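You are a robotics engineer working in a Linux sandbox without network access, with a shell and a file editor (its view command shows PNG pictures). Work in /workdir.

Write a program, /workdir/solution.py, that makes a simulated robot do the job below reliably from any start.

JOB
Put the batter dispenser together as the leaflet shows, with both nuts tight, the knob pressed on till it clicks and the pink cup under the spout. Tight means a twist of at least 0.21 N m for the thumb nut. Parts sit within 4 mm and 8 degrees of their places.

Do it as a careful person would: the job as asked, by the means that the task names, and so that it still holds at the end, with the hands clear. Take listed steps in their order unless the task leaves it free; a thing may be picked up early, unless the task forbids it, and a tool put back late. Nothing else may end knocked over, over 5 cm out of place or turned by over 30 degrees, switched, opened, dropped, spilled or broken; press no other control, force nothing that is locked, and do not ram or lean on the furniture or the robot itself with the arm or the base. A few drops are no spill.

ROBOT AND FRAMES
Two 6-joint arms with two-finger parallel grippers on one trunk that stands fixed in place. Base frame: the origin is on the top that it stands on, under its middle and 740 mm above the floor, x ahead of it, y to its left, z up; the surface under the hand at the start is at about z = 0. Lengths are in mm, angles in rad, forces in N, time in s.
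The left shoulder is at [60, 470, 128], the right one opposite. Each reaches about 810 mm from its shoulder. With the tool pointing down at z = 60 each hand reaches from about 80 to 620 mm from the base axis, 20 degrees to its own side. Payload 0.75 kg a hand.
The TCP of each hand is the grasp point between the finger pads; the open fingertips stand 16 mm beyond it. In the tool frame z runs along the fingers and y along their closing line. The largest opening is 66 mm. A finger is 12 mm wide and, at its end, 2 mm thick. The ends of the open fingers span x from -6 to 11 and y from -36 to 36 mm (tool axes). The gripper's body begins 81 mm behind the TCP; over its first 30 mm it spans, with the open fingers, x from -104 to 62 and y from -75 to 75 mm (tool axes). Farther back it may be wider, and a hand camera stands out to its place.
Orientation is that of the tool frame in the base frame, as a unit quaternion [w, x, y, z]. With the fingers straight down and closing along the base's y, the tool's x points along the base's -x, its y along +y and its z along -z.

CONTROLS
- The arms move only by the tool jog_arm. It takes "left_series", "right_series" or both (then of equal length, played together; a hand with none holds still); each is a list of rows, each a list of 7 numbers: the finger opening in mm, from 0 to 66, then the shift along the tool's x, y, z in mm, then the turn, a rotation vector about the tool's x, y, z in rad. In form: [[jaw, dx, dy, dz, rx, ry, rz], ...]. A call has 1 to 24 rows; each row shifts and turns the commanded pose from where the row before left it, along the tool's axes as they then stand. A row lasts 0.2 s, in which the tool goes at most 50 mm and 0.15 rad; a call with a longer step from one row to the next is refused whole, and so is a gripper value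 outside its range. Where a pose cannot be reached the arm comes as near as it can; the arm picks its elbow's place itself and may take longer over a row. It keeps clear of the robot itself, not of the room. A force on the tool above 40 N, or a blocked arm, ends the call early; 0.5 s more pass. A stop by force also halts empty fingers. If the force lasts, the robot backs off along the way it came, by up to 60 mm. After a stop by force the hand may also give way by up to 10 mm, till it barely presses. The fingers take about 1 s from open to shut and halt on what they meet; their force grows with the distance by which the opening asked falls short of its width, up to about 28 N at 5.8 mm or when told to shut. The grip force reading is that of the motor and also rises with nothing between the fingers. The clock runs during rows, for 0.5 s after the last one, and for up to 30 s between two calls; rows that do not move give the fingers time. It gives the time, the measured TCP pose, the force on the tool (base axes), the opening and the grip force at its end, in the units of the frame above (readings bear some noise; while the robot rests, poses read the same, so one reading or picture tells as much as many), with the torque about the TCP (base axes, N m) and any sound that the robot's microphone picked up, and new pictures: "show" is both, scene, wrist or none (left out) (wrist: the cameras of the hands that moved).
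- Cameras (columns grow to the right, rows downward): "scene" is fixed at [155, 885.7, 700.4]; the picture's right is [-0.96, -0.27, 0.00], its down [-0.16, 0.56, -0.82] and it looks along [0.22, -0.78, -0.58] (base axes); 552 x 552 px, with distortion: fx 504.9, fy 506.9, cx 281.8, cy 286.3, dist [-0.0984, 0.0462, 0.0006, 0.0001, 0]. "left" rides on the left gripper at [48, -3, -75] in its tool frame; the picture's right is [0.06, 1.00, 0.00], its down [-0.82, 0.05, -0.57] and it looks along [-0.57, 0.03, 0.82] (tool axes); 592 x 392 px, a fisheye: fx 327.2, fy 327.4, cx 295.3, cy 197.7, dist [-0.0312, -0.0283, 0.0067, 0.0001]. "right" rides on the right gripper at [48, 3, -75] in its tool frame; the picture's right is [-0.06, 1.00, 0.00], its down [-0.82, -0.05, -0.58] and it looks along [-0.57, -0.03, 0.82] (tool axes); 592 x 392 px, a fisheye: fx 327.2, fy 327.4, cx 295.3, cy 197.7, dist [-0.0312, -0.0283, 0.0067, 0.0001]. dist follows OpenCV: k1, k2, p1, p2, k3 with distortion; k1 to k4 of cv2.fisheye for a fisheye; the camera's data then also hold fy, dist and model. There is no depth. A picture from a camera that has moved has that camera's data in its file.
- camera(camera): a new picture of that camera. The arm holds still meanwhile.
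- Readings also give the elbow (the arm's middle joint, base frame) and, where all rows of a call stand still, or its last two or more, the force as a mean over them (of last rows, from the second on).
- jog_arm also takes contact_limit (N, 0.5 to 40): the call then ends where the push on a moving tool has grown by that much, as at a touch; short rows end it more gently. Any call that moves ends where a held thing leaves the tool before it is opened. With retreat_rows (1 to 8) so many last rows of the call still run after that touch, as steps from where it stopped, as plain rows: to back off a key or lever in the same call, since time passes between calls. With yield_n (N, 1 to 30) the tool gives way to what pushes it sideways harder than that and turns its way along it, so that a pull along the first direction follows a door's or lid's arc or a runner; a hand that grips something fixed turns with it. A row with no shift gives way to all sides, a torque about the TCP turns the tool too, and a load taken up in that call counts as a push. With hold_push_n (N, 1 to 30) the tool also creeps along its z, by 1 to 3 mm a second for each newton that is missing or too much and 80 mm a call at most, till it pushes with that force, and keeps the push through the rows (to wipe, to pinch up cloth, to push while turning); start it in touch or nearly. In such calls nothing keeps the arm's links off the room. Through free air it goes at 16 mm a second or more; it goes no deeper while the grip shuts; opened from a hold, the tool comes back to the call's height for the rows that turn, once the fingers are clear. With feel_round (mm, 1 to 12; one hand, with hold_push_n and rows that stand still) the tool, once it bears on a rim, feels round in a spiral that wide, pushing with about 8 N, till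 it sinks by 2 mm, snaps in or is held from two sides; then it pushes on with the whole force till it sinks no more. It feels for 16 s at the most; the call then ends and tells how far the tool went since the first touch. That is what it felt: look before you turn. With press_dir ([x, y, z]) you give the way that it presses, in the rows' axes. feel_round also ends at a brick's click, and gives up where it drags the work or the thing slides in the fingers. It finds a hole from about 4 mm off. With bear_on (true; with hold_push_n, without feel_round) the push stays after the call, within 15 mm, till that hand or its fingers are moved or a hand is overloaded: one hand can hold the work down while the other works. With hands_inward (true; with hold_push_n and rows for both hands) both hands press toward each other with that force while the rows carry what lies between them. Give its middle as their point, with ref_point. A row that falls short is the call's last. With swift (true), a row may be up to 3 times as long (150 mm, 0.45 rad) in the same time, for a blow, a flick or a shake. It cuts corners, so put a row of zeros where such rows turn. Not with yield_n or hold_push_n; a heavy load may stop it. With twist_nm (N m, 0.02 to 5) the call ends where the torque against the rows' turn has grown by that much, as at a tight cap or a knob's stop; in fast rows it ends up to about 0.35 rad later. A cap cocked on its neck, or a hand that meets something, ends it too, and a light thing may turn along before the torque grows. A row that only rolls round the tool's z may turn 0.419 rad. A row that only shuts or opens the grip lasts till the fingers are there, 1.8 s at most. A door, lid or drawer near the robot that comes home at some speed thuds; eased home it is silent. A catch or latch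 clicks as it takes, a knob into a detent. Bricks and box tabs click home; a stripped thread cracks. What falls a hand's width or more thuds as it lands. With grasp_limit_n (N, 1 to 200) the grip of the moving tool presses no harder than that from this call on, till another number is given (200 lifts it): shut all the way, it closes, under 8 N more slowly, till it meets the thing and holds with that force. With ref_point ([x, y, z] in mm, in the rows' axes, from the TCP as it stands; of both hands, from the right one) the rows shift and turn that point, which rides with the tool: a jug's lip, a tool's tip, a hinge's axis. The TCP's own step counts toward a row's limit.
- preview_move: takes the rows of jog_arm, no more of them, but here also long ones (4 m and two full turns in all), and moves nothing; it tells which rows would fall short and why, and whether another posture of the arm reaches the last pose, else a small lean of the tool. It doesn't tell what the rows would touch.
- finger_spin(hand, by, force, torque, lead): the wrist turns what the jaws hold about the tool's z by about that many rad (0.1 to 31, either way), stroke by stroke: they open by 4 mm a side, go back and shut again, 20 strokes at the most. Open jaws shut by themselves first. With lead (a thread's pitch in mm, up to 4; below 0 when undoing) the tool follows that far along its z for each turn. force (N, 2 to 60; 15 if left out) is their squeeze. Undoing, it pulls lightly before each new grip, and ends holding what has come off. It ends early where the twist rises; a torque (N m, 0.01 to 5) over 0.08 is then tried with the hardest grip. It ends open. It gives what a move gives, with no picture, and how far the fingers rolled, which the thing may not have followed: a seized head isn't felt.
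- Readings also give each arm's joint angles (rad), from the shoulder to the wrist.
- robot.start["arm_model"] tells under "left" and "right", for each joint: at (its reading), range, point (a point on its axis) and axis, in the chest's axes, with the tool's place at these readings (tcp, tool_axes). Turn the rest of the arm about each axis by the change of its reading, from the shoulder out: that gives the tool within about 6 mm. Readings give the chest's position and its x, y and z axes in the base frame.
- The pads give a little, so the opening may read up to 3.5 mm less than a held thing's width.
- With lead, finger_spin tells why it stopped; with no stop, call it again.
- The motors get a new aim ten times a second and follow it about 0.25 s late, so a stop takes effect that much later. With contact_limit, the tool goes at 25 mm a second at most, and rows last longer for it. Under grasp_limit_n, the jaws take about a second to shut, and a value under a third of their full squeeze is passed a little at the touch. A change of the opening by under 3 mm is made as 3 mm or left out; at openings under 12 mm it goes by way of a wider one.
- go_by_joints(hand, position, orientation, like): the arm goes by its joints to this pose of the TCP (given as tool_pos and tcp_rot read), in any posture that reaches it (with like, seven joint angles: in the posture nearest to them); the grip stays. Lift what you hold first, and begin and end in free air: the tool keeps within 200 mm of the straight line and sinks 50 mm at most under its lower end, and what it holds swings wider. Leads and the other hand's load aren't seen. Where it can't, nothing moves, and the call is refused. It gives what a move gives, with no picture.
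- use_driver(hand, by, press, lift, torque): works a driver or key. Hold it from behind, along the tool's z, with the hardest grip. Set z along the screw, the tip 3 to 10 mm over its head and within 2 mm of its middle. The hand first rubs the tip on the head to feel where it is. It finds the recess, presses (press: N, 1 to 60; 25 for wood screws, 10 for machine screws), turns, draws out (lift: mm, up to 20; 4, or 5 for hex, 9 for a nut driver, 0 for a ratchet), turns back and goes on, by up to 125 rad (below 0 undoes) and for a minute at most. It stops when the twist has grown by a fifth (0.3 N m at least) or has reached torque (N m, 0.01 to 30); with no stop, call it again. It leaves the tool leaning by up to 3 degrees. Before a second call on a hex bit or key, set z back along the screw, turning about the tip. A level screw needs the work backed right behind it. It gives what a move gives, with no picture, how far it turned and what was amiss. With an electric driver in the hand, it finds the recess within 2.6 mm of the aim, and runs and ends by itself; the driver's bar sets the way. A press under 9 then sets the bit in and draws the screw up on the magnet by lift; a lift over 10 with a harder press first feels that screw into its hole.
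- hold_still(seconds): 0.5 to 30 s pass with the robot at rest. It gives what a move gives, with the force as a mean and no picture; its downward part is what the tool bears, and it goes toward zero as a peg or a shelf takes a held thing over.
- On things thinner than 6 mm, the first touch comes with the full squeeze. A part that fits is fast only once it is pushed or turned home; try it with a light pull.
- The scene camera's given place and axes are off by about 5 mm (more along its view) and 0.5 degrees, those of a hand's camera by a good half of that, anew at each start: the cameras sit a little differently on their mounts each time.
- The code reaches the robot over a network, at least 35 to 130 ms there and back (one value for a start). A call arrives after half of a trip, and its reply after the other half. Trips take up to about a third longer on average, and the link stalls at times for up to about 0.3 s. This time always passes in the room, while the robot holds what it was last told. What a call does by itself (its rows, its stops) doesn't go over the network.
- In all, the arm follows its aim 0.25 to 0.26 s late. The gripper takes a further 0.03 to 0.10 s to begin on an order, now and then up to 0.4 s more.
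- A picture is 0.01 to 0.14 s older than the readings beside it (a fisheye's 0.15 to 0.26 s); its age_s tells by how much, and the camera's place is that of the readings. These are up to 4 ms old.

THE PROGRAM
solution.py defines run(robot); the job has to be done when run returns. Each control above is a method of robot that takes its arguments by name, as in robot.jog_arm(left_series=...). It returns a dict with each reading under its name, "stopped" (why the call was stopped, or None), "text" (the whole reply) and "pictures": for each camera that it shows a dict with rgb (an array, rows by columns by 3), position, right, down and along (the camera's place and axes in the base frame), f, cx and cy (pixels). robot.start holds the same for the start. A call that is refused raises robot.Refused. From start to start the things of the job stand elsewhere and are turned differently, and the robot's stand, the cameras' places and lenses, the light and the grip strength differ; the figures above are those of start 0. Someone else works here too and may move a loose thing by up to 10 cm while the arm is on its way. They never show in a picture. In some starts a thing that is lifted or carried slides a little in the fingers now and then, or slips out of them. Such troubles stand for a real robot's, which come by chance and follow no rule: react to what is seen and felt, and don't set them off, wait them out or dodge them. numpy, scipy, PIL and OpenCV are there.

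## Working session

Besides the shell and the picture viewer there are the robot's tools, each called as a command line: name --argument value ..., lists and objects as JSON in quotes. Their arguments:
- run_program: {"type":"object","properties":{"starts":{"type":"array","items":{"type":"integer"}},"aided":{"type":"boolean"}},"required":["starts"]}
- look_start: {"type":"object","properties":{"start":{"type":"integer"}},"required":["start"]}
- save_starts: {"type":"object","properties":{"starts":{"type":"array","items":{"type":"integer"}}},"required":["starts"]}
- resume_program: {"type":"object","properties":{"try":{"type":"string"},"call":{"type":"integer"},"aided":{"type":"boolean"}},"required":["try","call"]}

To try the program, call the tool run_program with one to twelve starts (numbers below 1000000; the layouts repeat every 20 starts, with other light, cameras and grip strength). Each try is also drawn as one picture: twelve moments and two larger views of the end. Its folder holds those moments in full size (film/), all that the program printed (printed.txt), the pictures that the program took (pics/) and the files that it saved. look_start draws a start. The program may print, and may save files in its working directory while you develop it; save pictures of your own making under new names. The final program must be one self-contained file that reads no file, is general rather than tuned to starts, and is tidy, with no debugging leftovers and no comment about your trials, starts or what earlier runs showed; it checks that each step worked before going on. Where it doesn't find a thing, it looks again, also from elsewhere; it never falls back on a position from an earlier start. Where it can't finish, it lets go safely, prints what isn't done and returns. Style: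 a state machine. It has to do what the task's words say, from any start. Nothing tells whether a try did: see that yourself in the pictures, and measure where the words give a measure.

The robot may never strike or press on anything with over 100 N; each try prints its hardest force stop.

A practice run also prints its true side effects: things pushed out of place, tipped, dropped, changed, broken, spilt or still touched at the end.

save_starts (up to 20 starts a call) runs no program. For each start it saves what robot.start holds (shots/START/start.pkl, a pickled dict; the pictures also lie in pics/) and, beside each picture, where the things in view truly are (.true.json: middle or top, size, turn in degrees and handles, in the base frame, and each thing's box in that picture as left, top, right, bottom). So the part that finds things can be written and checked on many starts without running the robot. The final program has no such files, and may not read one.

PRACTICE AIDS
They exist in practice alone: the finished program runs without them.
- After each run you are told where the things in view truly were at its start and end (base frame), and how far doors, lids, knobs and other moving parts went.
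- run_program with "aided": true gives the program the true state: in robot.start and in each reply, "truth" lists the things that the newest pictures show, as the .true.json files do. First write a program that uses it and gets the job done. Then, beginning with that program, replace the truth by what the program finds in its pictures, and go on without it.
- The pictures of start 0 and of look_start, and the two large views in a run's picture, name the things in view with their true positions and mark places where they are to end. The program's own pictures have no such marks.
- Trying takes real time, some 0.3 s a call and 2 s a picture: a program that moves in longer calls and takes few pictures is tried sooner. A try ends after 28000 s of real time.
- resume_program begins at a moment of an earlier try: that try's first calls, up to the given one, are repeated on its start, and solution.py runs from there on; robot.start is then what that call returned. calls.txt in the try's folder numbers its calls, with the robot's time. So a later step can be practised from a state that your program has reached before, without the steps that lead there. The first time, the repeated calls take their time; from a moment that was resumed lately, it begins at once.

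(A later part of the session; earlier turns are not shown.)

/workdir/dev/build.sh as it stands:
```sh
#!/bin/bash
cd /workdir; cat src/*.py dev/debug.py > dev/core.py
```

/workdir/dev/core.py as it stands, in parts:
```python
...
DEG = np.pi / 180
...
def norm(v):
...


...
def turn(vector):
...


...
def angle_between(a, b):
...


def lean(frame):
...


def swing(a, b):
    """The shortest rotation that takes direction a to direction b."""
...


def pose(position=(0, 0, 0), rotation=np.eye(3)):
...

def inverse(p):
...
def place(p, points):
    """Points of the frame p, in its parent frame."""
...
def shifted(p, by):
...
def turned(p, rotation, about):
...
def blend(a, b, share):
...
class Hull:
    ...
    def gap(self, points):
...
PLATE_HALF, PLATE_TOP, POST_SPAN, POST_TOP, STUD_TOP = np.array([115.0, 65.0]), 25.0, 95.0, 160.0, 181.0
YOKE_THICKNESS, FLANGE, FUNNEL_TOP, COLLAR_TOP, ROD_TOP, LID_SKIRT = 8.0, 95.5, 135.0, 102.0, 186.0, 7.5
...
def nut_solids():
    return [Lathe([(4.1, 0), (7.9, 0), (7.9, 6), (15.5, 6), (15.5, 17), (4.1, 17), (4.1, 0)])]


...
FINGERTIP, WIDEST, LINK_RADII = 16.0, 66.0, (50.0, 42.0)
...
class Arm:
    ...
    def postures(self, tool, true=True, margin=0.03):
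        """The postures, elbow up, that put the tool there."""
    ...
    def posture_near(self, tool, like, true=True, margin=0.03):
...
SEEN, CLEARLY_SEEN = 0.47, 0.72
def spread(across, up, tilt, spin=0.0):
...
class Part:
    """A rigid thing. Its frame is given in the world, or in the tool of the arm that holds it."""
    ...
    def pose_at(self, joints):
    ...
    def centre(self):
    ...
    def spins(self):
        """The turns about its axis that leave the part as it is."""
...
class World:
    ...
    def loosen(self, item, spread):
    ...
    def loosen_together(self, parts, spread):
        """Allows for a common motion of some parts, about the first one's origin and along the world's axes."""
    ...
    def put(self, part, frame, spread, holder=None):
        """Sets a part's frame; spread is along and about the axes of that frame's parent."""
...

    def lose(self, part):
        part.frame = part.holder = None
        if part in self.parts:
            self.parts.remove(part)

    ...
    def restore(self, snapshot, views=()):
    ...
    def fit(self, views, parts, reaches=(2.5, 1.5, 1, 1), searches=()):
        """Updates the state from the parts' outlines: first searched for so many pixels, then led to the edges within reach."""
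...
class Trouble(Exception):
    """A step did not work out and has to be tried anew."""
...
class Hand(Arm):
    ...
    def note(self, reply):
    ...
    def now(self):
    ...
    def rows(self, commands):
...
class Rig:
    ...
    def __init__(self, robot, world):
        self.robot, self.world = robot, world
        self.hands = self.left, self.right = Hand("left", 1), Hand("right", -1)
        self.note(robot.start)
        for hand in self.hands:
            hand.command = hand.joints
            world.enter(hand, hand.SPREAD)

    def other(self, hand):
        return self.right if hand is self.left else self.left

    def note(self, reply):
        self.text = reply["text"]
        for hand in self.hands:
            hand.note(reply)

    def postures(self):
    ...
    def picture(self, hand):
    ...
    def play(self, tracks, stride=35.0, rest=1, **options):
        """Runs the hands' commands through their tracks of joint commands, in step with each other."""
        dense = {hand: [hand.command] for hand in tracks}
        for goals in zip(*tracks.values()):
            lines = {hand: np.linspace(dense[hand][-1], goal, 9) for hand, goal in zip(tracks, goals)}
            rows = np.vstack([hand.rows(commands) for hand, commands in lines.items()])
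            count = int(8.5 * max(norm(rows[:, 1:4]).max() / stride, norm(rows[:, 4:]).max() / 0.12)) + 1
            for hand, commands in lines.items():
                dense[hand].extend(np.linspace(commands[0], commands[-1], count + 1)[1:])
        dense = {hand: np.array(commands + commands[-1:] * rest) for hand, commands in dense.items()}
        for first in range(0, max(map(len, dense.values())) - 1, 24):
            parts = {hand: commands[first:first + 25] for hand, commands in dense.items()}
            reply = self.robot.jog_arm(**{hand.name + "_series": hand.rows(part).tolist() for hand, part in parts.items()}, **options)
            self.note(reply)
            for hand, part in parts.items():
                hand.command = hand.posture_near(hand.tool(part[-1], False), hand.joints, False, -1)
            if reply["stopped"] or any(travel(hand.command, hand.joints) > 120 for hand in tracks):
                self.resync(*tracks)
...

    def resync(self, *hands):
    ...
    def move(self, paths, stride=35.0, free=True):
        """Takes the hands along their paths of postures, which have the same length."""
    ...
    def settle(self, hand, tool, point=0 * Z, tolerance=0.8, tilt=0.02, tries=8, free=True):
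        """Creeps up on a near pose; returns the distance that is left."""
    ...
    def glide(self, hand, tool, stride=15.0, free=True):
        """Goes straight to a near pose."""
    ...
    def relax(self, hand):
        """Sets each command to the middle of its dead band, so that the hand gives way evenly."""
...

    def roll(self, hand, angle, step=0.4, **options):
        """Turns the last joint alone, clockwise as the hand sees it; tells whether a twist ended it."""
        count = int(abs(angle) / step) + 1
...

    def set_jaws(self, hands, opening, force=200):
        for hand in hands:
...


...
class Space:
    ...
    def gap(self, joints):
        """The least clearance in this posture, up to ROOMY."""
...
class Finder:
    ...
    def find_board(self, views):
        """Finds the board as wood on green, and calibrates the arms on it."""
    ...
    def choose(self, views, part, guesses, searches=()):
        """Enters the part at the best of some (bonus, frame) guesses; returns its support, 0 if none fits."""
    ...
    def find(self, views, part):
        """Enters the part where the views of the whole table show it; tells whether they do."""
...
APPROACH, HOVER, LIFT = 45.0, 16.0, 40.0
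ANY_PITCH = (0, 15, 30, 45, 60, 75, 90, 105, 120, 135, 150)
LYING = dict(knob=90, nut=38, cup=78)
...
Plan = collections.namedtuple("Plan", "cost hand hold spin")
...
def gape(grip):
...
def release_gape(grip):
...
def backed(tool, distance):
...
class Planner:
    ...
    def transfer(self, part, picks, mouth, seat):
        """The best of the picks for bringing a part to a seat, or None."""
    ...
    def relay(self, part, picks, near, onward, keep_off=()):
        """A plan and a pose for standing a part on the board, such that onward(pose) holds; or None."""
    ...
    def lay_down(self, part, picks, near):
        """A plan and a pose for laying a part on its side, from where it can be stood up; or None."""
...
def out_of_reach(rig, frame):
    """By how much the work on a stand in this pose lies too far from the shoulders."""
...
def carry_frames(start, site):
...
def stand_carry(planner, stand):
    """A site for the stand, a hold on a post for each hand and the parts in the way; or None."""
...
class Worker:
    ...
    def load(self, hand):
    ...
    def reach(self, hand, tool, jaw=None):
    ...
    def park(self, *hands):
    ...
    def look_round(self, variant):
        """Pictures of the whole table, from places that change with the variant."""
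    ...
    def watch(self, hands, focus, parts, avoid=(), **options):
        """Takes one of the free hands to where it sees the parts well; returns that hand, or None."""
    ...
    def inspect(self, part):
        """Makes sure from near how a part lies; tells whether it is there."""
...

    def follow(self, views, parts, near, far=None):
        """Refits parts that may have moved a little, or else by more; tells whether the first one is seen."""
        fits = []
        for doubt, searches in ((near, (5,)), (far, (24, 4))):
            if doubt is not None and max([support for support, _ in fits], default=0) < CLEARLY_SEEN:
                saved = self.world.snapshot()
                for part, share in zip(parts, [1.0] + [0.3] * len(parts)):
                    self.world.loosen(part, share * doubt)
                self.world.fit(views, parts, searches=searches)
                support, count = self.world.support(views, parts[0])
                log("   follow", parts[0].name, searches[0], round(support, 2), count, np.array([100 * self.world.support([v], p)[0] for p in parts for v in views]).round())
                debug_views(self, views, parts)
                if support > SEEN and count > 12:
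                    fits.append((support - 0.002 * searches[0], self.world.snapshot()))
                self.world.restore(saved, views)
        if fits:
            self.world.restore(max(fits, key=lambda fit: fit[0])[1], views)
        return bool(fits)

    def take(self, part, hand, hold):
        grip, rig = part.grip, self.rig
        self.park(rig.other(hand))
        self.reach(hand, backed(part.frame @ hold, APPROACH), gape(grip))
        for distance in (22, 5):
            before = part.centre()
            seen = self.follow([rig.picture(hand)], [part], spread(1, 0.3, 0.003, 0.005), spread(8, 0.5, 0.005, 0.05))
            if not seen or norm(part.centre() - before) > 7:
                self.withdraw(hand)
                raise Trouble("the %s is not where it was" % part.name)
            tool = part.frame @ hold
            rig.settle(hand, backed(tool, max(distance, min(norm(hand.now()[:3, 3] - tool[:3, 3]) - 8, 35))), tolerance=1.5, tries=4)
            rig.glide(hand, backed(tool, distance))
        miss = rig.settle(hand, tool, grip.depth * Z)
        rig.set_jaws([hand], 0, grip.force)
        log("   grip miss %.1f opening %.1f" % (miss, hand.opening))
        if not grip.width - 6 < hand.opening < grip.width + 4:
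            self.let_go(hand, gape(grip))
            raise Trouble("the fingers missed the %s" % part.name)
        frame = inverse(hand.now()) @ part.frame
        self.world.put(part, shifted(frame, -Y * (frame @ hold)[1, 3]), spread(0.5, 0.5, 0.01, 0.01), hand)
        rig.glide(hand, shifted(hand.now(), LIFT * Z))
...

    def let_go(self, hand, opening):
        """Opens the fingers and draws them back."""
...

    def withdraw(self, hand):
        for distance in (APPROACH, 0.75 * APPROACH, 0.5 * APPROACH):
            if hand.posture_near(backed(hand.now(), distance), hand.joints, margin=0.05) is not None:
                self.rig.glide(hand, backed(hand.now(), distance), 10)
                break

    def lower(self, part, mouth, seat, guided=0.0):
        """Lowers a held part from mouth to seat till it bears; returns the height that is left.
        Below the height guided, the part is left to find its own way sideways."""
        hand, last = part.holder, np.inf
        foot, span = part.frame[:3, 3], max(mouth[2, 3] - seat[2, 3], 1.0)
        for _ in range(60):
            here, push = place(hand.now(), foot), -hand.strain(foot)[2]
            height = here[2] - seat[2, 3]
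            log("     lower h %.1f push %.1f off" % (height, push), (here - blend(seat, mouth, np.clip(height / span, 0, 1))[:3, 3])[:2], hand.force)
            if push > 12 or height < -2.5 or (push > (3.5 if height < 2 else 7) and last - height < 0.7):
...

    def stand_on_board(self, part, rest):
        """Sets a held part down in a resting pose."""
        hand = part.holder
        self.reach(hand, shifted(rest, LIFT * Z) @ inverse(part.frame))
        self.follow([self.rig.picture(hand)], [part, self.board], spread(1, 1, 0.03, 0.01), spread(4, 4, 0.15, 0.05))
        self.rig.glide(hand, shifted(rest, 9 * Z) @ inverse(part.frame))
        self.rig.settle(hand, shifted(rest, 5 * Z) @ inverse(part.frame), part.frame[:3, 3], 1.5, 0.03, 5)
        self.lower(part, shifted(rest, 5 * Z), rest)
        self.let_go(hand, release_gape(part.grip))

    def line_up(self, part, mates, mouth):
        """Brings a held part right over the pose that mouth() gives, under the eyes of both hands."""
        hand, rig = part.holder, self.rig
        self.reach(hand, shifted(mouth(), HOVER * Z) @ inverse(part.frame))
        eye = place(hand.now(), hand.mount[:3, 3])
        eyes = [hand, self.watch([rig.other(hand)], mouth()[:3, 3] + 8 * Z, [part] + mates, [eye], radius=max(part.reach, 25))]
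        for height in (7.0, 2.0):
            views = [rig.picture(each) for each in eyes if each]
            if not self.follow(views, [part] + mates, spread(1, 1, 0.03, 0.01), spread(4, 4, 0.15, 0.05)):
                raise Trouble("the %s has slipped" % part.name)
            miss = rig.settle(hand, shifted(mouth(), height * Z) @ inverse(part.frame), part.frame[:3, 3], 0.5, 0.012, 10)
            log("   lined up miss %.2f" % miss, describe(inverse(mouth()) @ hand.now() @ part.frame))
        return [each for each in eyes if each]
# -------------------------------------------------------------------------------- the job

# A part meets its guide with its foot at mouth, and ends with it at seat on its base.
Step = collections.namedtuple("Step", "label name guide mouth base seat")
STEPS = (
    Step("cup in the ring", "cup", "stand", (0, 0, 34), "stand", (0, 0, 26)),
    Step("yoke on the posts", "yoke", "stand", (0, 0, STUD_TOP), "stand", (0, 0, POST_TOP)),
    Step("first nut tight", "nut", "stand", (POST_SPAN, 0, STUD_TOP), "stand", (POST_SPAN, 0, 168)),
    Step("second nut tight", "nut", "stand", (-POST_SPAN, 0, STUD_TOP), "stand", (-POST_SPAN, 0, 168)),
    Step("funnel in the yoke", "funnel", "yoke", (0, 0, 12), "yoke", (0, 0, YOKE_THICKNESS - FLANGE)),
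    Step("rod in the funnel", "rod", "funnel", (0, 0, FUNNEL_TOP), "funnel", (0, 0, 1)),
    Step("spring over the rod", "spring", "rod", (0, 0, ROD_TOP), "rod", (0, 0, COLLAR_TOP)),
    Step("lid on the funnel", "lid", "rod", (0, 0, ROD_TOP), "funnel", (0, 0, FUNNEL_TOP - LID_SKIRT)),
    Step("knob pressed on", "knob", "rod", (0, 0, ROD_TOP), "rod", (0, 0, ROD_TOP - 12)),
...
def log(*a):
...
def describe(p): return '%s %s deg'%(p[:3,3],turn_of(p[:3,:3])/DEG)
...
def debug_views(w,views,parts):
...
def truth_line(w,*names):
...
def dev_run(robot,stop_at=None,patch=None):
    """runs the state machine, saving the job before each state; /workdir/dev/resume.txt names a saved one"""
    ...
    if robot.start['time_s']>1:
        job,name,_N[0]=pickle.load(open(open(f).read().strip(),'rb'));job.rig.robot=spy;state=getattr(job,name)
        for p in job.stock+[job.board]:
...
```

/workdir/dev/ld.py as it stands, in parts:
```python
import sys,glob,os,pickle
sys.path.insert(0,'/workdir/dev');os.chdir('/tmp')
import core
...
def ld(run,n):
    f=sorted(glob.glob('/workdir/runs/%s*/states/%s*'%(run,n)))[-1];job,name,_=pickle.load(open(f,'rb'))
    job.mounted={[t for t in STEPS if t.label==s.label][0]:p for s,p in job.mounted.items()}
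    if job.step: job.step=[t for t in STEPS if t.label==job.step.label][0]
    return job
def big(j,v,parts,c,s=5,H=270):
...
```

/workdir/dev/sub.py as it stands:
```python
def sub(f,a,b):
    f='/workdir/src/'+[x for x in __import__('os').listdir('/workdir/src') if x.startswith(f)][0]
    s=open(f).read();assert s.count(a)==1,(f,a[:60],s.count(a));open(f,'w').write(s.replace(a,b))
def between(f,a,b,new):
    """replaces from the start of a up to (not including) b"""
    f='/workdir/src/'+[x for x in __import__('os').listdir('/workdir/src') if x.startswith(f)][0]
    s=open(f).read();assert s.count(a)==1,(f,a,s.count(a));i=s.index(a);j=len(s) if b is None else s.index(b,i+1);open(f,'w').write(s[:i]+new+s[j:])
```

```bash
cd /workdir; cp -r src /tmp/src_bak1; cat > /tmp/e.py <<'EOF'
import sys;sys.path.insert(0,'/workdir/dev')
from sub import *
sub('30',"(7.9, 6), (15.5, 6), (15.5, 17), (4.1, 17), (4.1, 0)","(7.9, 6.2), (15.5, 6.2), (15.5, 17), (4, 17), (4.1, 0)")
# world
sub('60','''    def lose(self, part):''','''    def attach(self, part, base, offset, spread):
        """Sets a part at an offset from its base, sharing that one's uncertainty."""
        self.put(part, base.frame @ offset, spread)
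        link = twists(inverse(part.frame @ pose(part.middle)) @ base.frame @ pose(base.middle))
        own, shared = self.slots[part], link @ self.covariance[self.slots[base]]
        self.covariance[own] += shared
        self.covariance[:, own] += shared.T
        self.loosen(part, shared[:, self.slots[base]] @ link.T)

    def lose(self, part):''')
# rig
sub('70','''        self.text = reply["text"]
        for hand in self.hands:
            hand.note(reply)
''','''        for hand in self.hands:
            hand.note(reply)

    def jog(self, series, **options):
        try:
            reply = self.robot.jog_arm(**{hand.name + "_series": np.asarray(rows).tolist() for hand, rows in series.items()}, **options)
        except self.robot.Refused as refusal:
            raise Trouble("a move was refused: %s" % refusal) from None
        self.note(reply)
        return reply
''')
sub('70','''            reply = self.robot.jog_arm(**{hand.name + "_series": hand.rows(part).tolist() for hand, part in parts.items()}, **options)
            self.note(reply)
''','''            reply = self.jog({hand: hand.rows(part) for hand, part in parts.items()}, **options)
''')
between('70',"    def roll(self, hand, angle","    def set_jaws",'''    def roll(self, hand, angle):
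        """Turns the last joint alone, clockwise as the hand sees it."""
        count = int(abs(angle) / 0.35) + 1
        reply = self.jog({hand: [[hand.jaw, 0, 0, 0, 0, 0, angle / count]] * count + [[hand.jaw, 0, 0, 0, 0, 0, 0]] * 2})
        hand.command = hand.command - np.eye(6)[5] * hand.side * angle
        if reply["stopped"]:
            self.resync(hand)
            raise Trouble("a turn was stopped: %s" % reply["stopped"])

    def push(self, hand, force, rows, **options):
        """Presses straight down with a force while so many rows pass; returns the reply's text."""
        down = -hand.now()[2, :3]
        reply = self.jog({hand: [[hand.jaw, 0, 0, 0, 0, 0, 0]] * rows}, hold_push_n=force, press_dir=down.tolist(), **options)
        self.resync(hand)
        return reply["text"]

''')
# skills
between('86',"    def follow(self, views","    def let_go",'''    def follow(self, views, parts, near, far=None):
        """Refits parts that may have moved a little, or else by more; returns the first one's support, 0 if it is not seen."""
        fits = []
        for doubt, searches in ((near, (5,)), (far, (24, 4))):
            if doubt is not None and max([support for support, _ in fits], default=0) < CLEARLY_SEEN:
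                saved = self.world.snapshot()
                for part, share in zip(parts, [1.0] + [0.3] * len(parts)):
                    self.world.loosen(part, share * doubt)
                self.world.fit(views, parts, searches=searches)
                support, count = self.world.support(views, parts[0])
                log("   follow", parts[0].name, searches[0], round(support, 2), count, np.array([100 * self.world.support([v], p)[0] for p in parts for v in views]).round())
                debug_views(self, views, parts)
                if support > SEEN and count > 12:
                    fits.append((support - 0.002 * searches[0], self.world.snapshot()))
                self.world.restore(saved, views)
        if not fits:
            return 0.0
        support, snapshot = max(fits, key=lambda fit: fit[0])
        self.world.restore(snapshot, views)
        return support

    def look(self, hands):
        return [self.rig.picture(hand) for hand in hands]

    def grips(self, hand, part):
        return max(part.grip.width - 6, 0.8) < hand.opening < part.grip.width + 4

    def close_in(self, part, hand, hold):
        """Brings the open fingers round a part, looking at it on the way."""
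        rig = self.rig
        self.reach(hand, backed(part.frame @ hold, APPROACH), gape(part.grip))
        for distance in (22, 5):
            before = part.centre()
            seen = self.follow(self.look([hand]), [part], spread(1, 0.3, 0.003, 0.005), spread(8, 0.5, 0.005, 0.05))
            if not seen or norm(part.centre() - before) > 7:
                raise Trouble("the %s is not where it was" % part.name)
            tool = part.frame @ hold
            rig.settle(hand, backed(tool, max(distance, min(norm(hand.now()[:3, 3] - tool[:3, 3]) - 8, 35))), tolerance=1.5, tries=4)
            rig.glide(hand, backed(tool, distance))
        if rig.settle(hand, tool, part.grip.depth * Z) > 4:
            raise Trouble("the fingers do not get round the %s" % part.name)

    def grasp(self, part, hand, hold):
        self.park(self.rig.other(hand))
        self.close_in(part, hand, hold)
        self.rig.set_jaws([hand], 0, part.grip.force)
        log("   grip opening %.1f" % hand.opening)
        if not self.grips(hand, part):
            raise Trouble("the fingers missed the %s" % part.name)
        frame = inverse(hand.now()) @ part.frame
        self.world.put(part, shifted(frame, -Y * (frame @ hold)[1, 3]), spread(0.5, 0.5, 0.01, 0.01), hand)

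    def follow_load(self, part, eyes, others=()):
        """Refits a held part, and the things near it, from new pictures."""
        views = self.look(eyes)
        if not self.grips(part.holder, part) or not self.follow(views, [part, *others], spread(1, 1, 0.03, 0.01), spread(4, 4, 0.15, 0.05)):
            raise Trouble("the %s has slipped" % part.name)
        log("   in hand", describe(part.frame))
        return views

    def refind_load(self, part):
        """Looks with both hands how a part now sits in the fingers; tells whether they see it."""
        hand, before = part.holder, part.frame
        at, pads = hand.now() @ before, place(hand.now(), part.grip.depth * Z)
        eye = self.watch([self.rig.other(hand)], place(at, part.middle), [part], [place(hand.now(), hand.mount[:3, 3])], radius=part.reach)
        views = self.look(filter(None, (hand, eye)))
        guesses = [(0, turned(at, turn(hand.now()[:3, 1] * angle * DEG), pads)) for angle in range(-60, 61, 12)]
        found = self.finder.choose(views, part, guesses, (24, 8, 4))
        self.world.put(part, inverse(hand.now()) @ part.frame if found else before, spread(1, 1, 0.02, 0.02), hand)
        return bool(found)

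''')
between('86',"    def withdraw(self, hand):","    def lower(",'''    def withdraw(self, hand):
        for distance in (APPROACH, 0.75 * APPROACH, 0.5 * APPROACH):
            if hand.posture_near(backed(hand.now(), distance), hand.joints, margin=0.05) is not None:
                self.rig.glide(hand, backed(hand.now(), distance), 10)
                break

    def rise(self, hand, height):
        """Goes straight up, by the height or as far as the arm allows."""
        for share in (1, 0.7, 0.4):
            joints = hand.posture_near(shifted(hand.now(), share * height * Z), hand.joints, margin=0.05)
            if joints is not None and abs(joints - hand.joints).max() < 1.0:
                self.rig.glide(hand, shifted(hand.now(), share * height * Z))
                break

''')
between('86',"    def stand_on_board(self, part, rest):",None,'''    def stand_on_board(self, part, rest):
        """Sets a held part down in a resting pose."""
        hand = part.holder
        self.reach(hand, shifted(rest, LIFT * Z) @ inverse(part.frame))
        self.follow([self.rig.picture(hand)], [part, self.board], spread(1, 1, 0.03, 0.01), spread(4, 4, 0.15, 0.05))
        self.rig.glide(hand, shifted(rest, 9 * Z) @ inverse(part.frame))
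        self.rig.settle(hand, shifted(rest, 5 * Z) @ inverse(part.frame), part.frame[:3, 3], 1.5, 0.03, 5)
        self.lower(part, shifted(rest, 5 * Z), rest)
        self.let_go(hand, release_gape(part.grip))

    def carry(self, stand, site, holds):
        """Moves the stand to a site, a post in each hand."""
        rig = self.rig
        for hand, hold in holds.items():
            self.close_in(stand, hand, hold)
        rig.set_jaws(rig.hands, 0)
        if not all(self.grips(hand, stand) for hand in rig.hands):
            raise Trouble("the fingers missed the posts")
        frames, paths = carry_frames(stand.frame, site), {}
        frames = [blend(a, b, share) for a, b in zip(frames, frames[1:]) for share in (0.5, 1)] + [shifted(site, -2 * Z)]
        for hand in rig.hands:
            hold, path = inverse(stand.frame) @ hand.now(), [hand.joints]
            for frame in frames:
                path.append(hand.posture_near(frame @ hold, path[-1]))
                if path[-1] is None:
                    raise Trouble("the stand's site is out of reach")
            paths[hand] = path[1:]
        rig.move(paths, 9, free=False)
        log("   carried", [(describe(hand.now()), hand.force, hand.opening) for hand in rig.hands])
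        self.world.put(stand, site, spread(4, 1, 0.005, 0.03))
        for hand in rig.hands:
            rig.relax(hand)
        rig.set_jaws(rig.hands, gape(stand.grip))
        for hand in rig.hands:
            self.withdraw(hand)
''')
EOF
python3 /tmp/e.py; cat > src/90_job.py <<'EOF'
# -------------------------------------------------------------------------------- the job

# A part meets its guide with its foot at mouth, and ends with it at seat on its base. It has to be
# lined up to within play; once it is less than caught above its seat, the guide keeps it on its way.
Step = collections.namedtuple("Step", "label name guide mouth base seat play caught")
STEPS = (
    Step("the cup in the ring", "cup", "stand", (0, 0, 34), "stand", (0, 0, 26), 0.7, 4),
    Step("the yoke on the posts", "yoke", "stand", (0, 0, STUD_TOP), "stand", (0, 0, POST_TOP), 0.5, 18),
    Step("the first nut tight", "nut", "stand", (POST_SPAN, 0, STUD_TOP), "stand", (POST_SPAN, 0, 168), 0.6, 10),
    Step("the second nut tight", "nut", "stand", (-POST_SPAN, 0, STUD_TOP), "stand", (-POST_SPAN, 0, 168), 0.6, 10),
    Step("the funnel in the yoke", "funnel", "yoke", (0, 0, 12), "yoke", (0, 0, YOKE_THICKNESS - FLANGE), 4, 22),
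    Step("the rod in the funnel", "rod", "funnel", (0, 0, FUNNEL_TOP), "funnel", (0, 0, 0.5), 2.5, 20),
    Step("the spring over the rod", "spring", "rod", (0, 0, ROD_TOP), "rod", (0, 0, COLLAR_TOP), 0.8, 70),
    Step("the lid on the funnel", "lid", "rod", (0, 0, ROD_TOP), "funnel", (0, 0, FUNNEL_TOP - LID_SKIRT), 0.6, 12),
    Step("the knob pressed on", "knob", "rod", (0, 0, ROD_TOP), "rod", (0, 0, ROD_TOP - 12), 0.6, 9),
)
RELEASE_HEIGHT, FUNNEL_SHOULDER = dict(nut=7.0, spring=22.0), 17.0
THREAD_PITCH, TIGHT, WRIST_FRICTION, LIGHT_GRIP = 1.25, 0.30, 0.05, 8
SEARCH_ORDER = ("stand", "leaflet", "lid", "yoke", "funnel", "cup", "knob", "rod", "nut", "nut", "spring")
WORKPLACE, PATIENCE = np.array([300.0, 0, 0]), 10


class Job(Worker):
    """The state machine: each state is a method that returns the next state."""

    def __init__(self, robot):
        super().__init__(robot)
        self.stock = [Part(name) for name in SEARCH_ORDER]
        self.named = {part.name: part for part in self.stock}
        self.stand, self.mounted = self.named["stand"], {}
        self.step = self.part = self.plan = self.rest = None
        self.counts, self.eyes, self.stand_ready = collections.Counter(), [], False

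    def advance(self, state):
        try:
            return state()
        except Trouble as trouble:
            print("Trouble in %s: %s" % (state.__name__, trouble))
            log("TROUBLE", trouble)
            if state == self.give_up:
                return self.report
            return self.recover if self.count("troubles") <= PATIENCE else self.give_up

    def count(self, what):
        """Counts one more of something within the present step."""
        self.counts[what, len(self.mounted)] += 1
        return self.counts[what, len(self.mounted)]

    def mouth(self):
        return self.named[self.step.guide].frame @ pose(self.step.mouth)

    def seat(self, step=None):
        step = step or self.step
        return self.named[step.base].frame @ pose(step.seat)

    def built(self):
        return [self.stand] + list(self.mounted.values())

    def mates(self):
        names = (self.step.guide, self.step.base) + ("yoke",) * (self.step.name in ("nut", "rod")) + ("lid",) * (self.step.name == "knob")
        return [self.named[name] for name in dict.fromkeys(names)]

    def seating(self, step, part):
        """How far a part lies beside and above its seat, and how far it leans."""
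        off = inverse(self.seat(step)) @ part.pose_at(self.rig.postures())
        askew = abs(np.arcsin(off[1, 0])) * POST_SPAN if part.name == "yoke" else 0
        return norm(off[:2, 3]) + askew, off[2, 3], lean(off)

    def seated(self, step, part):
        beside, above, tilt = self.seating(step, part)
        return beside < 3.5 and abs(above) < 3 and tilt < 7 * DEG

    def caught(self):
        beside, above, tilt = self.seating(self.step, self.part)
        return beside < 4.5 and -4 < above < self.step.caught and tilt < 10 * DEG

    def put_on_seat(self, step, part, height=0.0):
        self.world.attach(part, self.named[step.base], pose(step.seat + height * Z), spread(0.3, 0.3, 0.003, 0.003))

    # ---- finding things

    def survey(self):
        """Looks over the table for all that is unknown or no longer in its place."""
        views = self.look_round(self.count("surveys") - 1)
        if self.board.frame is None and not self.finder.find_board(views):
            self.world.lose(self.board)
            raise Trouble("the board is not in sight")
        for part in self.stock:
            if part in self.mounted.values():
                continue
            if part.frame is None or self.world.support(views, part)[0] < SEEN:
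                self.finder.find(views, part)
                if part is self.stand and part.frame is not None:
                    self.follow_stand(views)
        if self.stand.frame is None:
            raise Trouble("the stand is not in sight")
        return self.next_step

    def follow_stand(self, views):
        """Takes the mounted parts along to where the stand has been found."""
        self.stand_ready = bool(self.mounted)
        for _ in range(2):
            for step, part in self.mounted.items():
                self.put_on_seat(step, part)
            if STEPS[2] not in self.mounted or self.world.support(views, self.mounted[STEPS[2]])[0] > 0.3:
                break
            self.world.put(self.stand, self.stand.frame @ self.stand.spins()[1], spread(1, 1, 0.005, 0.005))

    def next_step(self):
        self.step = next((step for step in STEPS if step not in self.mounted), None)
        if self.step is None:
            return self.review
        if not self.stand_ready:
            return self.ready_stand
        loose = [part for part in self.stock if part.name == self.step.name and part not in self.mounted.values()]
        self.part = min([part for part in loose if part.frame is not None], default=None,
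                        key=lambda part: norm(part.centre() - self.mouth()[:3, 3]))
        if self.part is None or not self.inspect(self.part):
            raise Trouble("the %s is not in sight" % self.step.name)
        if self.step.name == "nut" and self.caught():
            return self.return_to_nut
        if self.step.name != "knob" and self.seated(self.step, self.part):
            return self.step_done
        return self.choose_grasp

    # ---- the stand

    def ready_stand(self):
        """Sees to it that the stand is level and within reach of both hands."""
        if not self.inspect(self.stand):
            raise Trouble("the stand is not where it was")
        log("stand", describe(self.stand.frame), "reach %.0f" % out_of_reach(self.rig, self.stand.frame))
        fine = out_of_reach(self.rig, self.stand.frame) < 5 and lean(self.stand.frame) < 2 * DEG
        carry = None if fine or self.count("stand plans") > 6 else stand_carry(self.planner, self.stand)
        if carry is None:
            self.stand_ready = True
            return self.next_step
        site, holds, in_way = carry
        log("site", describe(site), [part.name for part in in_way])
        if in_way:
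            self.part, self.rest = in_way[0], site
            return self.clear_site
        self.park(*self.rig.hands)
        self.carry(self.stand, site, holds)
        return self.ready_stand

    def clear_site(self):
        part, planner = self.part, self.planner
        if not self.inspect(part):
            raise Trouble("the %s is not where it was" % part.name)
        keep_off = [place(frame, self.stand.skin) for frame in carry_frames(self.stand.frame, self.rest)]
        found = planner.relay(part, planner.picks(part, part.frame, ANY_PITCH), part.centre(), np.any, keep_off)
        if found is None:
            raise Trouble("there is no way to move the %s" % part.name)
        self.plan, self.rest = found
        return self.pick

    # ---- fetching a part

    def direct_plan(self, at):
        release = shifted(self.seat(), RELEASE_HEIGHT.get(self.step.name, 0) * Z)
        return self.planner.transfer(self.part, self.planner.picks(self.part, at, self.part.grip.pitches), self.mouth(), release)

    def choose_grasp(self):
        part, planner = self.part, self.planner
        self.plan, self.rest = self.direct_plan(part.frame), None
        if self.plan is None and self.count("relays") < 6:
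            picks = planner.picks(part, part.frame, ANY_PITCH)
            self.plan, self.rest = (planner.relay(part, picks, WORKPLACE, self.direct_plan)
                                    or (part.name in LYING and planner.lay_down(part, picks, WORKPLACE)) or (None, None))
        if self.plan is None:
            raise Trouble("there is no way to take the %s" % part.name)
        log("plan", self.plan.hand.name, "%.2f" % self.plan.cost, "pitch %.0f" % (angle_between(self.plan.hold[:3, 2], -Z) / DEG), None if self.rest is None else self.rest[:3, 3])
        return self.pick

    def pick(self):
        part, hand = self.part, self.plan.hand
        self.grasp(part, hand, self.plan.hold)
        if part.name == "knob" and self.stand_ready and self.caught():
            self.eyes = [hand]
            return self.press
        self.rise(hand, LIFT)
        self.follow_load(part, [hand])
        return self.approach if self.rest is None else self.put_by

    def put_by(self):
        self.stand_on_board(self.part, self.rest @ self.plan.spin)
        return self.next_step

    # ---- putting it in its place

    def watch_load(self):
        self.world.loosen_together(self.built(), spread(0.7, 0, 0, 0.004))
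        views = self.follow_load(self.part, self.eyes, self.mates())
        if max(self.world.support(views, mate)[0] for mate in self.mates()) < SEEN:
            raise Trouble("the stand is not where it was")

    def hover(self, frame, tolerance):
        part = self.part
        miss = self.rig.settle(part.holder, frame @ self.plan.spin @ inverse(part.frame), part.frame[:3, 3], tolerance, 0.02 * tolerance, 10)
        log("   lined up miss %.2f" % miss, describe(inverse(frame @ self.plan.spin) @ part.holder.now() @ part.frame))

    def approach(self):
        """Brings the part right over its guide, under the eyes of both hands; each new try aims a little aside."""
        part, hand, tries = self.part, self.plan.hand, self.count("approaches") - 1
        self.reach(hand, shifted(self.mouth() @ self.plan.spin, HOVER * Z) @ inverse(part.frame))
        eye = self.watch([self.rig.other(hand)], self.mouth()[:3, 3] + 8 * Z, [part] + self.mates(),
                         [place(hand.now(), hand.mount[:3, 3])], radius=max(part.reach, 25))
        self.eyes, aside = [hand] + [eye] * bool(eye), turn(Z * 2.4 * tries) @ X * 1.2 * (tries > 1)
        for height in (7.0, 2.0) if self.step.play < 2 else (5.0,):
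            self.watch_load()
            self.hover(shifted(self.mouth(), height * Z + aside), self.step.play * (1 + (height > 6)))
        return self.insert

    def insert(self):
        step, part, hand = self.step, self.part, self.plan.hand
        mouth, end = self.mouth(), shifted(self.seat(), RELEASE_HEIGHT.get(step.name, 0) * Z)
        mouth[:2, 3] = place(hand.now(), part.frame[:3, 3])[:2]
        if step.name == "funnel":
            mouth = shifted(end, (FUNNEL_SHOULDER + 2) * Z)
            self.rig.glide(hand, shifted(mouth, 6 * Z) @ self.plan.spin @ inverse(part.frame), 10)
            self.watch_load()
            self.hover(shifted(self.seat(), (FUNNEL_SHOULDER + 3) * Z), 0.5)
        self.lower(part, mouth @ self.plan.spin, end @ self.plan.spin, step.caught - RELEASE_HEIGHT.get(step.name, 0))
        if step.name in ("nut", "lid", "knob") and self.seating(step, part)[1] > self.mouth()[2, 3] - self.seat()[2, 3] - 3:
            self.rig.push(hand, 5, 6, feel_round=3)
            if step.name == "lid":
                self.lower(part, self.mouth() @ self.plan.spin, end @ self.plan.spin, step.caught)
        self.watch_load()
        log("   seating", np.array(self.seating(step, part)) / [1, 1, DEG])
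        if not self.caught():
            raise Trouble("the %s does not go on" % part.name)
        return {"nut": self.start_nut, "knob": self.press}.get(step.name, self.release)

    def release(self):
        self.let_go(self.plan.hand, release_gape(self.part.grip))
        return self.check

    def check(self):
        """Makes sure that the part has ended on its seat."""
        step, part, views = self.step, self.part, self.look(self.eyes)
        self.world.loosen_together(self.built(), spread(1.5, 0, 0, 0.01))
        self.put_on_seat(step, part)
        seen = self.follow(views, [part] + self.mates(), spread(1, 1, 0.02, 0.01), spread(4, 5, 0.1, 0.05))
        log("check", round(seen, 2), np.array(self.seating(step, part)) / [1, 1, DEG])
        truth_line(self, part.name, "stand")
        if not (seen and self.seated(step, part)):
            raise Trouble("the %s is not seen on its seat" % part.name)
        return self.step_done

    def step_done(self):
        self.mounted[self.step] = self.part
        return self.next_step

    # ---- the nuts

    def start_nut(self):
        hand = self.plan.hand
        self.rig.relax(hand)
        self.rig.set_jaws([hand], 0, LIGHT_GRIP)
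        self.put_on_seat(self.step, self.part, RELEASE_HEIGHT["nut"])
        self.park(self.rig.other(hand))
        self.eyes = [hand]
        return self.stroke

    def return_to_nut(self):
        """Takes up a nut that is on its stud already."""
        picks = self.planner.picks(self.part, self.part.frame, (0,))
        if not picks:
            raise Trouble("there is no way to take the nut")
        _, hand, hold = picks[0]
        self.plan = Plan(0, hand, hold, np.eye(4))
        self.park(self.rig.other(hand))
        self.close_in(self.part, hand, hold)
        self.eyes = [hand]
        return self.regrip

    def roll_room(self, hand, sense):
        """How far the hand can roll round the nut in this sense."""
        space, step = self.planner.space(hand, release_gape(self.part.grip), [self.part]), -np.eye(6)[5] * hand.side * sense
        return next(angle for angle in np.arange(0, 7, 0.1) for joints in [hand.joints + (angle + 0.1) * step]
                    if joints[5] * step[5] > 2.85 or space.gap(joints) < 0)

    def nut_height(self):
        return max(self.seating(self.step, self.part)[1], 0)

    def stroke(self):
        """Runs the nut down with a grip so light that it slips when the nut bears."""
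        hand, height = self.plan.hand, self.nut_height()
        if self.count("strokes") % 20 == 0:
            raise Trouble("the nut does not run down")
        room = self.roll_room(hand, 1)
        while room > 0.05:
            angle = min(room, max((height - 1) / THREAD_PITCH * 2 * np.pi, 1.0))
            self.rig.roll(hand, angle)
            room, height = room - angle, height - THREAD_PITCH * angle / (2 * np.pi)
            self.put_on_seat(self.step, self.part, max(height, 0))
            log("   stroke %.1f twist %.2f height %.1f" % (angle, hand.twist, height), hand.force)
            if height < 1.5 and hand.twist - WRIST_FRICTION > 0.07 or height < -0.6:
                return self.tighten
        return self.regrip

    def regrip(self):
        """Opens, rolls back and centres the fingers on the nut again."""
        part, hand, rig = self.part, self.plan.hand, self.rig
        rig.set_jaws([hand], release_gape(part.grip))
        room, views = self.roll_room(hand, -1), []
        for _ in range(2):
            rig.roll(hand, -room / 2)
            views.append(rig.picture(hand))
        self.world.loosen_together(self.built() + [part], spread(1.5, 0, 0, 0.01))
        self.world.loosen(part, spread(0, 0.5, 0))
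        if not self.follow(views, self.mates() + [part], spread(0.2, 0.2, 0.001)) or self.world.support(views, part)[0] < 0.35:
            raise Trouble("the nut is not seen on its stud")
        axis = self.seat()
        tool = pose(place(axis, (self.nut_height() + 22) * Z), swing(hand.now()[:3, 2], -axis[:3, 2]) @ hand.now()[:3, :3])
        log("   nut", describe(inverse(axis) @ part.frame), "hand", describe(inverse(tool) @ hand.now()), "stand", self.stand.frame[:3, 3])
        rig.settle(hand, tool, 10 * Z, 0.6)
        rig.relax(hand)
        rig.set_jaws([hand], 0, LIGHT_GRIP)
        if not self.grips(hand, part):
            raise Trouble("the fingers missed the nut")
        return self.stroke

    def tighten(self):
        """Turns on with the full grip, in small steps, till the twist stays high."""
        hand, twists = self.plan.hand, [0.1]
        self.rig.set_jaws([hand], 0)
        room = self.roll_room(hand, 1)
        while room > 0.15 and len(twists) < 40:
            angle = 0.04 if twists[-1] > 0.08 else 0.15
            self.rig.roll(hand, angle)
            room -= angle
            twists.append(hand.twist - WRIST_FRICTION)
            if np.mean(twists[-3:]) > TIGHT:
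                log("   twists", np.round(100 * np.array(twists)))
                self.rig.roll(hand, -0.03)
                return self.release
        log("   twists", np.round(100 * np.array(twists)))
        return self.regrip

    # ---- the knob

    def press(self):
        for force in (15, 22, 30):
            text = self.rig.push(self.plan.hand, force, 24)
            log("   press", force, text[-400:].replace("\n", " | "), np.array(self.seating(self.step, self.part)))
            if "click" in text:
                return self.release
        raise Trouble("the knob does not click")

    # ---- trouble, and the end

    def recover(self):
        """Frees the hands, or gets a part that is still held ready for another try."""
        for hand in self.rig.hands:
            part = self.load(hand)
            if part and not self.grips(hand, part):
                self.world.lose(part)
            elif part and self.stand_ready and part.name in ("nut", "knob") and self.caught():
                self.let_go(hand, release_gape(part.grip))
            elif part:
                self.rise(hand, 25)
                if self.refind_load(part) and self.rest is None and self.count("retries") % 4:
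                    return self.approach
                return self.put_down
            if hand.now()[2, 3] < 280 and not self.planner.space(hand, WIDEST).gap(hand.joints) > 25:
                self.let_go(hand, min(max(hand.opening + 16, hand.jaw), WIDEST))
        return self.survey

    def put_down(self):
        """Stands a held part on a free place of the board."""
        part = self.part
        found = self.planner.relay(part, [(0, part.holder, inverse(part.frame))], place(part.holder.now(), 0 * Z), np.any)
        if found is None:
            raise Trouble("there is no place for the %s" % part.name)
        self.stand_on_board(part, found[1] @ found[0].spin)
        return self.survey

    def review(self):
        return self.finish

    def give_up(self):
        for hand in self.rig.hands:
            if self.load(hand) and self.grips(hand, self.load(hand)):
                self.put_down()
            elif hand.jaw == 0:
                self.let_go(hand, WIDEST)
        return self.finish

    def finish(self):
        self.park(*self.rig.hands)
        return self.report

    def report(self):
        missing = [step.label for step in STEPS if step not in self.mounted]
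        print("Not done: " + ", ".join(missing) if missing else "The dispenser is put together.")


def run(robot):
    job = Job(robot)
    state = job.survey
    while state:
        state = job.advance(state)
EOF
python3 - <<'EOF'
import re
s=open('/workdir/dev/debug.py').read()
s=s.replace("""        job.mounted={[t for t in STEPS if t.label==s.label][0]:p for s,p in job.mounted.items()}
        if job.step: job.step=[t for t in STEPS if t.label==job.step.label][0]
""","""        fix_job(job)
""")
s=s.replace("pickle.load(open(open(f).read().strip(),'rb'))","load_job(open(f).read().strip())")
s+='''
class _U(pickle.Unpickler):
    def find_class(s,m,n):
        if n=='Step': return _OldStep
        return super().find_class(m,n)
class _OldStep(tuple):
    def __new__(c,*a): return tuple.__new__(c,a)
def load_job(f): return _U(open(f,'rb')).load()
def fix_job(job):
    new=lambda s:[t for t in STEPS if t.name==s[1] and np.sign(t.seat[0])==np.sign(s[5][0])][0]
    job.mounted={new(s):p for s,p in job.mounted.items()}
    if job.step: job.step=new(job.step)
    for k,v in dict(counts=collections.Counter(),stand_ready=True).items():
        if not hasattr(job,k): setattr(job,k,v)
'''
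open('/workdir/dev/debug.py','w').write(s)
s=open('/workdir/dev/ld.py').read()
s=re.sub(r"job,name,_=pickle.load.*?return job","job,name,_=load_job(f);fix_job(job)\n    return job",s,flags=re.S,count=1)
open('/workdir/dev/ld.py','w').write(s)
EOF
cat > solution.py <<'EOF'
import sys;sys.path.insert(0,'/workdir/dev')
from core import *
def run(robot):
    dev_run(robot,lambda j,s:j.counts['troubles',len(j.mounted)]>3)
EOF
dev/build.sh; python3 -c "
exec(open('/workdir/dev/ld.py').read())
j=ld('022','0396_pick');print(list(j.mounted),j.step)" | cut -c1-300; echo /workdir/runs/022_start34/states/0396_pick.pkl > dev/resume.txt
```

```text
[Step(label='the cup in the ring', name='cup', guide='stand', mouth=(0, 0, 34), base='stand', seat=(0, 0, 26), play=0.7, caught=4), Step(label='the yoke on the posts', name='yoke', guide='stand', mouth=(0, 0, 181.0), base='stand', seat=(0, 0, 160.0), play=0.5, caught=18), Step(label='the first nut t
```

resume_program --try "022_start34" --call 396 --aided true

```text
start 34: the program ran to its end; ended at 1201 s after 254 calls; force stops 0; side effects: none; picture: runs/024_start34/film.png
truly, at the start (base frame, mm): dispenser stand middle [281.0, -22.0, 103.0], turned -90.0 degrees; small pink cup middle [408.0, -90.0, 27.0], turned -168.0 degrees; funnel yoke middle [301.0, 263.0, 28.0], turned 0.0 degrees; batter funnel middle [450.0, -338.0, 80.0], turned -39.0 degrees; valve rod middle [416.0, -207.0, 105.0], turned -90.0 degrees; valve spring middle [411.0, 16.0, 26.0], turned 103.0 degrees; funnel lid middle [229.0, -250.0, 27.0], turned 28.0 degrees; thumb nut middle [119.0, 159.0, 9.0], turned 144.0 degrees; thumb nut middle [396.0, 153.0, 21.0], turned 5.0 degrees; valve knob middle [349.0, 146.0, 25.0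], turned -170.0 degrees; dispenser board middle [316.0, -22.0, 20.0], turned -90.0 degrees; dispenser leaflet middle [594.0, 285.0, 133.0], turned -89.0 degrees
truly, at the end (base frame, mm): dispenser stand middle [291.0, -16.0, 103.0], turned -93.0 degrees; small pink cup middle [291.0, -14.0, 53.0], turned -153.0 degrees; funnel yoke middle [291.0, -15.0, 176.0], turned -93.0 degrees; batter funnel middle [291.0, -15.0, 151.0], turned 9.0 degrees; valve rod middle [291.0, -14.0, 177.0], turned -65.0 degrees; funnel lid middle [290.0, -14.0, 226.0], turned -120.0 degrees; thumb nut middle [119.0, 159.0, 9.0], turned 144.0 degrees; thumb nut middle [295.0, 79.0, 188.0], turned 146.0 degrees; valve knob middle [291.0, -13.0, 273.0], turned 172.0 degrees; steamer cloth middle [422.0, -585.0, 27.0], its own corners [[345.0, -532.0, 3.0], [311.0, -637.0, 2.0], [456.0, -657.0, 0.0], [450.0, -447.0, 47.0]], 25% lying open; dispenser leaflet middle [594.0, 285.0, 133.0], turned -89.0 degrees
Trouble in pick: the spring is not where it was
Trouble in press: the knob does not click
Trouble in survey: the stand is not in sight
Trouble in survey: the stand is not in sight
Trouble in survey: the stand is not in sight
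```

```bash
cd /workdir; cut -c1-330 runs/024_start34/log.txt | sed 's/  */ /g' | grep -v 'lower h'
```

```text
 396 87 STATE pick the spring over the rod
 399 91 follow spring 5 0.02 96 [2.]
 399 91 follow spring 24 0.02 96 [2.]
 399 91 TROUBLE the spring is not where it was
 399 91 STATE recover the spring over the rod
 401 92 STATE survey the spring over the rod
 428 115 spring bonus 0.06 support 0.85 220 [403.4 -73. 27. ] tilt 1
 428 116 spring bonus 0.06 support 0.86 221 [403.5 -73. 26.6] tilt 1
 428 116 spring bonus 0.04 support 0.50 223 [403.8 -72.7 23.6] tilt 48
 428 116 spring bonus 0.04 support 0.52 221 [404.2 -72.2 23.3] tilt 47
 428 116 spring bonus 0.04 support 0.51 223 [404.1 -72.1 23.5] tilt 122
 428 116 STATE next_step the spring over the rod
 432 121 spring bonus 0.00 support 0.76 148 [403.1 -73.9 27.5] tilt 2
 432 121 STATE choose_grasp the spring over the rod
 432 122 plan right 0.52 pitch 30 None
 432 122 STATE pick the spring over the rod
 434 123 follow spring 5 0.64 100 [64.]
 434 123 follow spring 24 0.66 100 [66.]
 438 125 follow spring 5 0.63 119 [63.]
 438 126 follow spring 24 0.74 117 [74.]
 446 130 grip opening 14.0
 448 132 follow spring 5 0.66 67 [66.]
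 448 132 follow spring 24 0.79 68 [79.]
 448 132 in hand [11.3 0.3 22.6] [ 110.6 -112.6 -30.6] deg
 448 132 STATE approach the spring over the rod
 452 138 follow spring 5 0.66 91 [84. 13. 49. 81.]
 452 138 follow spring 24 0.7 88 [90. 5. 58. 78.]
 452 138 in hand [11.7 0.4 22. ] [ 110.7 -112.5 -30. ] deg
 453 139 lined up miss 1.06 [-0.4 -0.9 0.9] [-0.9 -0.3 -0.1] deg
 455 140 follow spring 5 0.69 90 [87. 10. 60. 75.]
 455 140 follow spring 24 0.69 90 [87. 10. 65. 79.]
 455 140 in hand [11.6 0.3 22.1] [ 110.7 -112.6 -30.2] deg
 457 142 lined up miss 0.79 [ 0.3 0.5 -1.1] [-0.2 -0.1 0.3] deg
 457 142 STATE insert the spring over the rod
 467 152 follow spring 5 0.73 75 [79. 56. 63. 61.]
 467 152 in hand [11.7 0.3 22. ] [ 110.6 -112.1 -29.8] deg
 467 152 seating [ 1.6 17.5 0.7]
 467 152 STATE release the spring over the rod
 469 154 STATE check the spring over the rod
 471 156 follow spring 5 0.48 124 [48. 46. 67. 63.]
 471 156 follow spring 24 0.43 126 [39. 51. 67. 66.]
 471 156 check 0.47 [ 0.4 -0.1 0.3]
 471 156 TRUTH dispenser stand [291.0, -16.0, 103.0] -93.0 0 [12.0, 193.0]
 471 156 TRUTH valve spring [290.0, -18.0, 201.0] 76.0 1 [187.0, 215.0]
 471 156 STATE step_done the spring over the rod
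 471 156 STATE next_step the spring over the rod
 477 163 lid bonus 0.00 support 0.78 732 [ 230.3 -251.9 27.6] tilt 0
 477 163 STATE choose_grasp the lid on the funnel
 477 164 plan right 0.56 pitch 15 None
 477 164 STATE pick the lid on the funnel
 481 168 follow lid 5 0.92 361 [92.]
 485 170 follow lid 5 0.87 403 [87.]
 492 173 grip opening 24.8
 494 174 follow lid 5 0.89 355 [89.]
 494 175 in hand [ 7.3 0.1 30.5] [175.6 -22.5 -23.9] deg
 494 175 STATE approach the lid on the funnel
 498 180 follow lid 5 0.85 604 [87. 83. 0. 75. 85. 76.]
 498 180 in hand [ 7.4 0. 30.3] [175.4 -22.4 -24.1] deg
 505 185 lined up miss 0.92 [ 0.3 -0.3 -2. ] [ 0.3 -0.3 -0.2] deg
 507 187 follow lid 5 0.89 596 [88. 92. 0. 70. 59. 79.]
 507 187 in hand [ 7.5 0.1 30.4] [175.4 -22.4 -24. ] deg
 511 190 lined up miss 0.22 [-0.2 -0. -0.1] [-0.1 0.1 -0.1] deg
 511 190 STATE insert the lid on the funnel
 520 199 follow lid 5 0.81 499 [80. 84. 74. 40. 78. 78.]
 520 199 in hand [ 7.7 0.1 30.2] [175.1 -22.4 -24.3] deg
 520 199 seating [1.5 5.5 0.3]
 520 199 STATE release the lid on the funnel
 522 201 STATE check the lid on the funnel
 524 203 follow lid 5 0.83 543 [80. 87. 63. 53. 89. 91.]
 524 203 check 0.82 [ 0.2 -0.6 0.1]
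 524 203 TRUTH dispenser stand [291.0, -16.0, 103.0] -93.0 0 [12.0, 193.0]
 524 203 TRUTH funnel lid [291.0, -16.0, 226.0] -120.0 0 [211.0, 241.0]
 524 203 STATE step_done the lid on the funnel
 524 203 STATE next_step the lid on the funnel
 528 208 knob bonus 0.00 support 0.91 285 [350. 145. 25.8] tilt 1
 528 208 STATE choose_grasp the knob pressed on
 528 208 plan left 0.35 pitch 25 None
 528 208 STATE pick the knob pressed on
 532 213 follow knob 5 0.9 191 [90.]
 537 215 follow knob 5 0.87 217 [87.]
 541 218 grip opening 28.3
 543 220 follow knob 5 0.97 168 [97.]
 543 220 in hand [11. 0.3 23.6] [ -59.5 -144.6 13.2] deg
 543 220 STATE approach the knob pressed on
 548 228 follow knob 5 0.82 225 [90. 59. 86. 76. 79. 81.]
 548 228 in hand [11.2 0.2 23.3] [ -59.5 -144.5 13.2] deg
 552 231 lined up miss 0.65 [-0.1 0.2 1.5] [-0.4 -0.1 -0. ] deg
 554 232 follow knob 5 0.89 228 [95. 74. 93. 68. 84. 76.]
 554 232 in hand [11.2 0.2 23.3] [ -59.5 -144.5 13.1] deg
 560 238 lined up miss 0.32 [-0.1 0.1 -0.7] [ 0.3 -0.3 -0.3] deg
 560 238 STATE insert the knob pressed on
 565 251 <jog_arm> stopped in row 6 (left hand): it sank and bears again, or is held from two sides; the commanded pose is now the measured one the left tool went since the first touch: [-0.8, 2.3, -7.2] | stopped in row 6 (left hand): it sank and bears again, or is held from two sides; the commanded pose is now the measured 
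 567 252 follow knob 5 0.89 221 [93. 77. 85. 74. 84. 79.]
 567 252 in hand [11.1 0.3 23.5] [ -59.5 -144.5 13.2] deg
 567 252 seating [1.2 4.3 1.5]
 567 252 STATE press the knob pressed on
 568 258 press 15 0.8, 0.5] | right_mean force: [-0.02, 0.3, 0.5] | right_ft_torque: [-0.06, 0.02, -0.02] | right_opening: 65.8 | right_grip_force: 0.1 | right_joint angles: [1.464, -0.213, 0.0, 1.733, -0.59, 1.103, 0.901] | right_elbow: [58.9, -475.1, 433.9] | left joints allow a turn about the tool's z of: [2.967, -2.967] 
 569 263 <jog_arm> None heard: snap
 569 263 press 22 right_mean force: [0.0, 0.21, 0.35] | right_ft_torque: [0.0, 0.03, -0.02] | right_opening: 65.8 | right_grip_force: 0.0 | right_joint angles: [1.464, -0.213, 0.0, 1.735, -0.59, 1.103, 0.901] | right_elbow: [58.9, -475.1, 433.9] | left joints allow a turn about the tool's z of: [2.967, -2.967] | chest positi
 570 268 press 30 , -0.1] | right_mean force: [0.08, 0.11, 0.32] | right_ft_torque: [-0.05, -0.01, -0.03] | right_opening: 65.8 | right_grip_force: 0.0 | right_joint angles: [1.464, -0.215, 0.0, 1.735, -0.59, 1.103, 0.901] | right_elbow: [58.9, -475.1, 433.9] | left joints allow a turn about the tool's z of: [2.967, -2.967] 
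 570 268 TROUBLE the knob does not click
 570 268 STATE recover the knob pressed on
 574 272 STATE survey the knob pressed on
 602 305 TROUBLE the stand is not in sight
 602 305 STATE recover the knob pressed on
 602 305 STATE survey the knob pressed on
 624 333 TROUBLE the stand is not in sight
 624 333 STATE recover the knob pressed on
 624 333 STATE survey the knob pressed on
 650 360 TROUBLE the stand is not in sight
 650 360 STATE recover the knob pressed on
```

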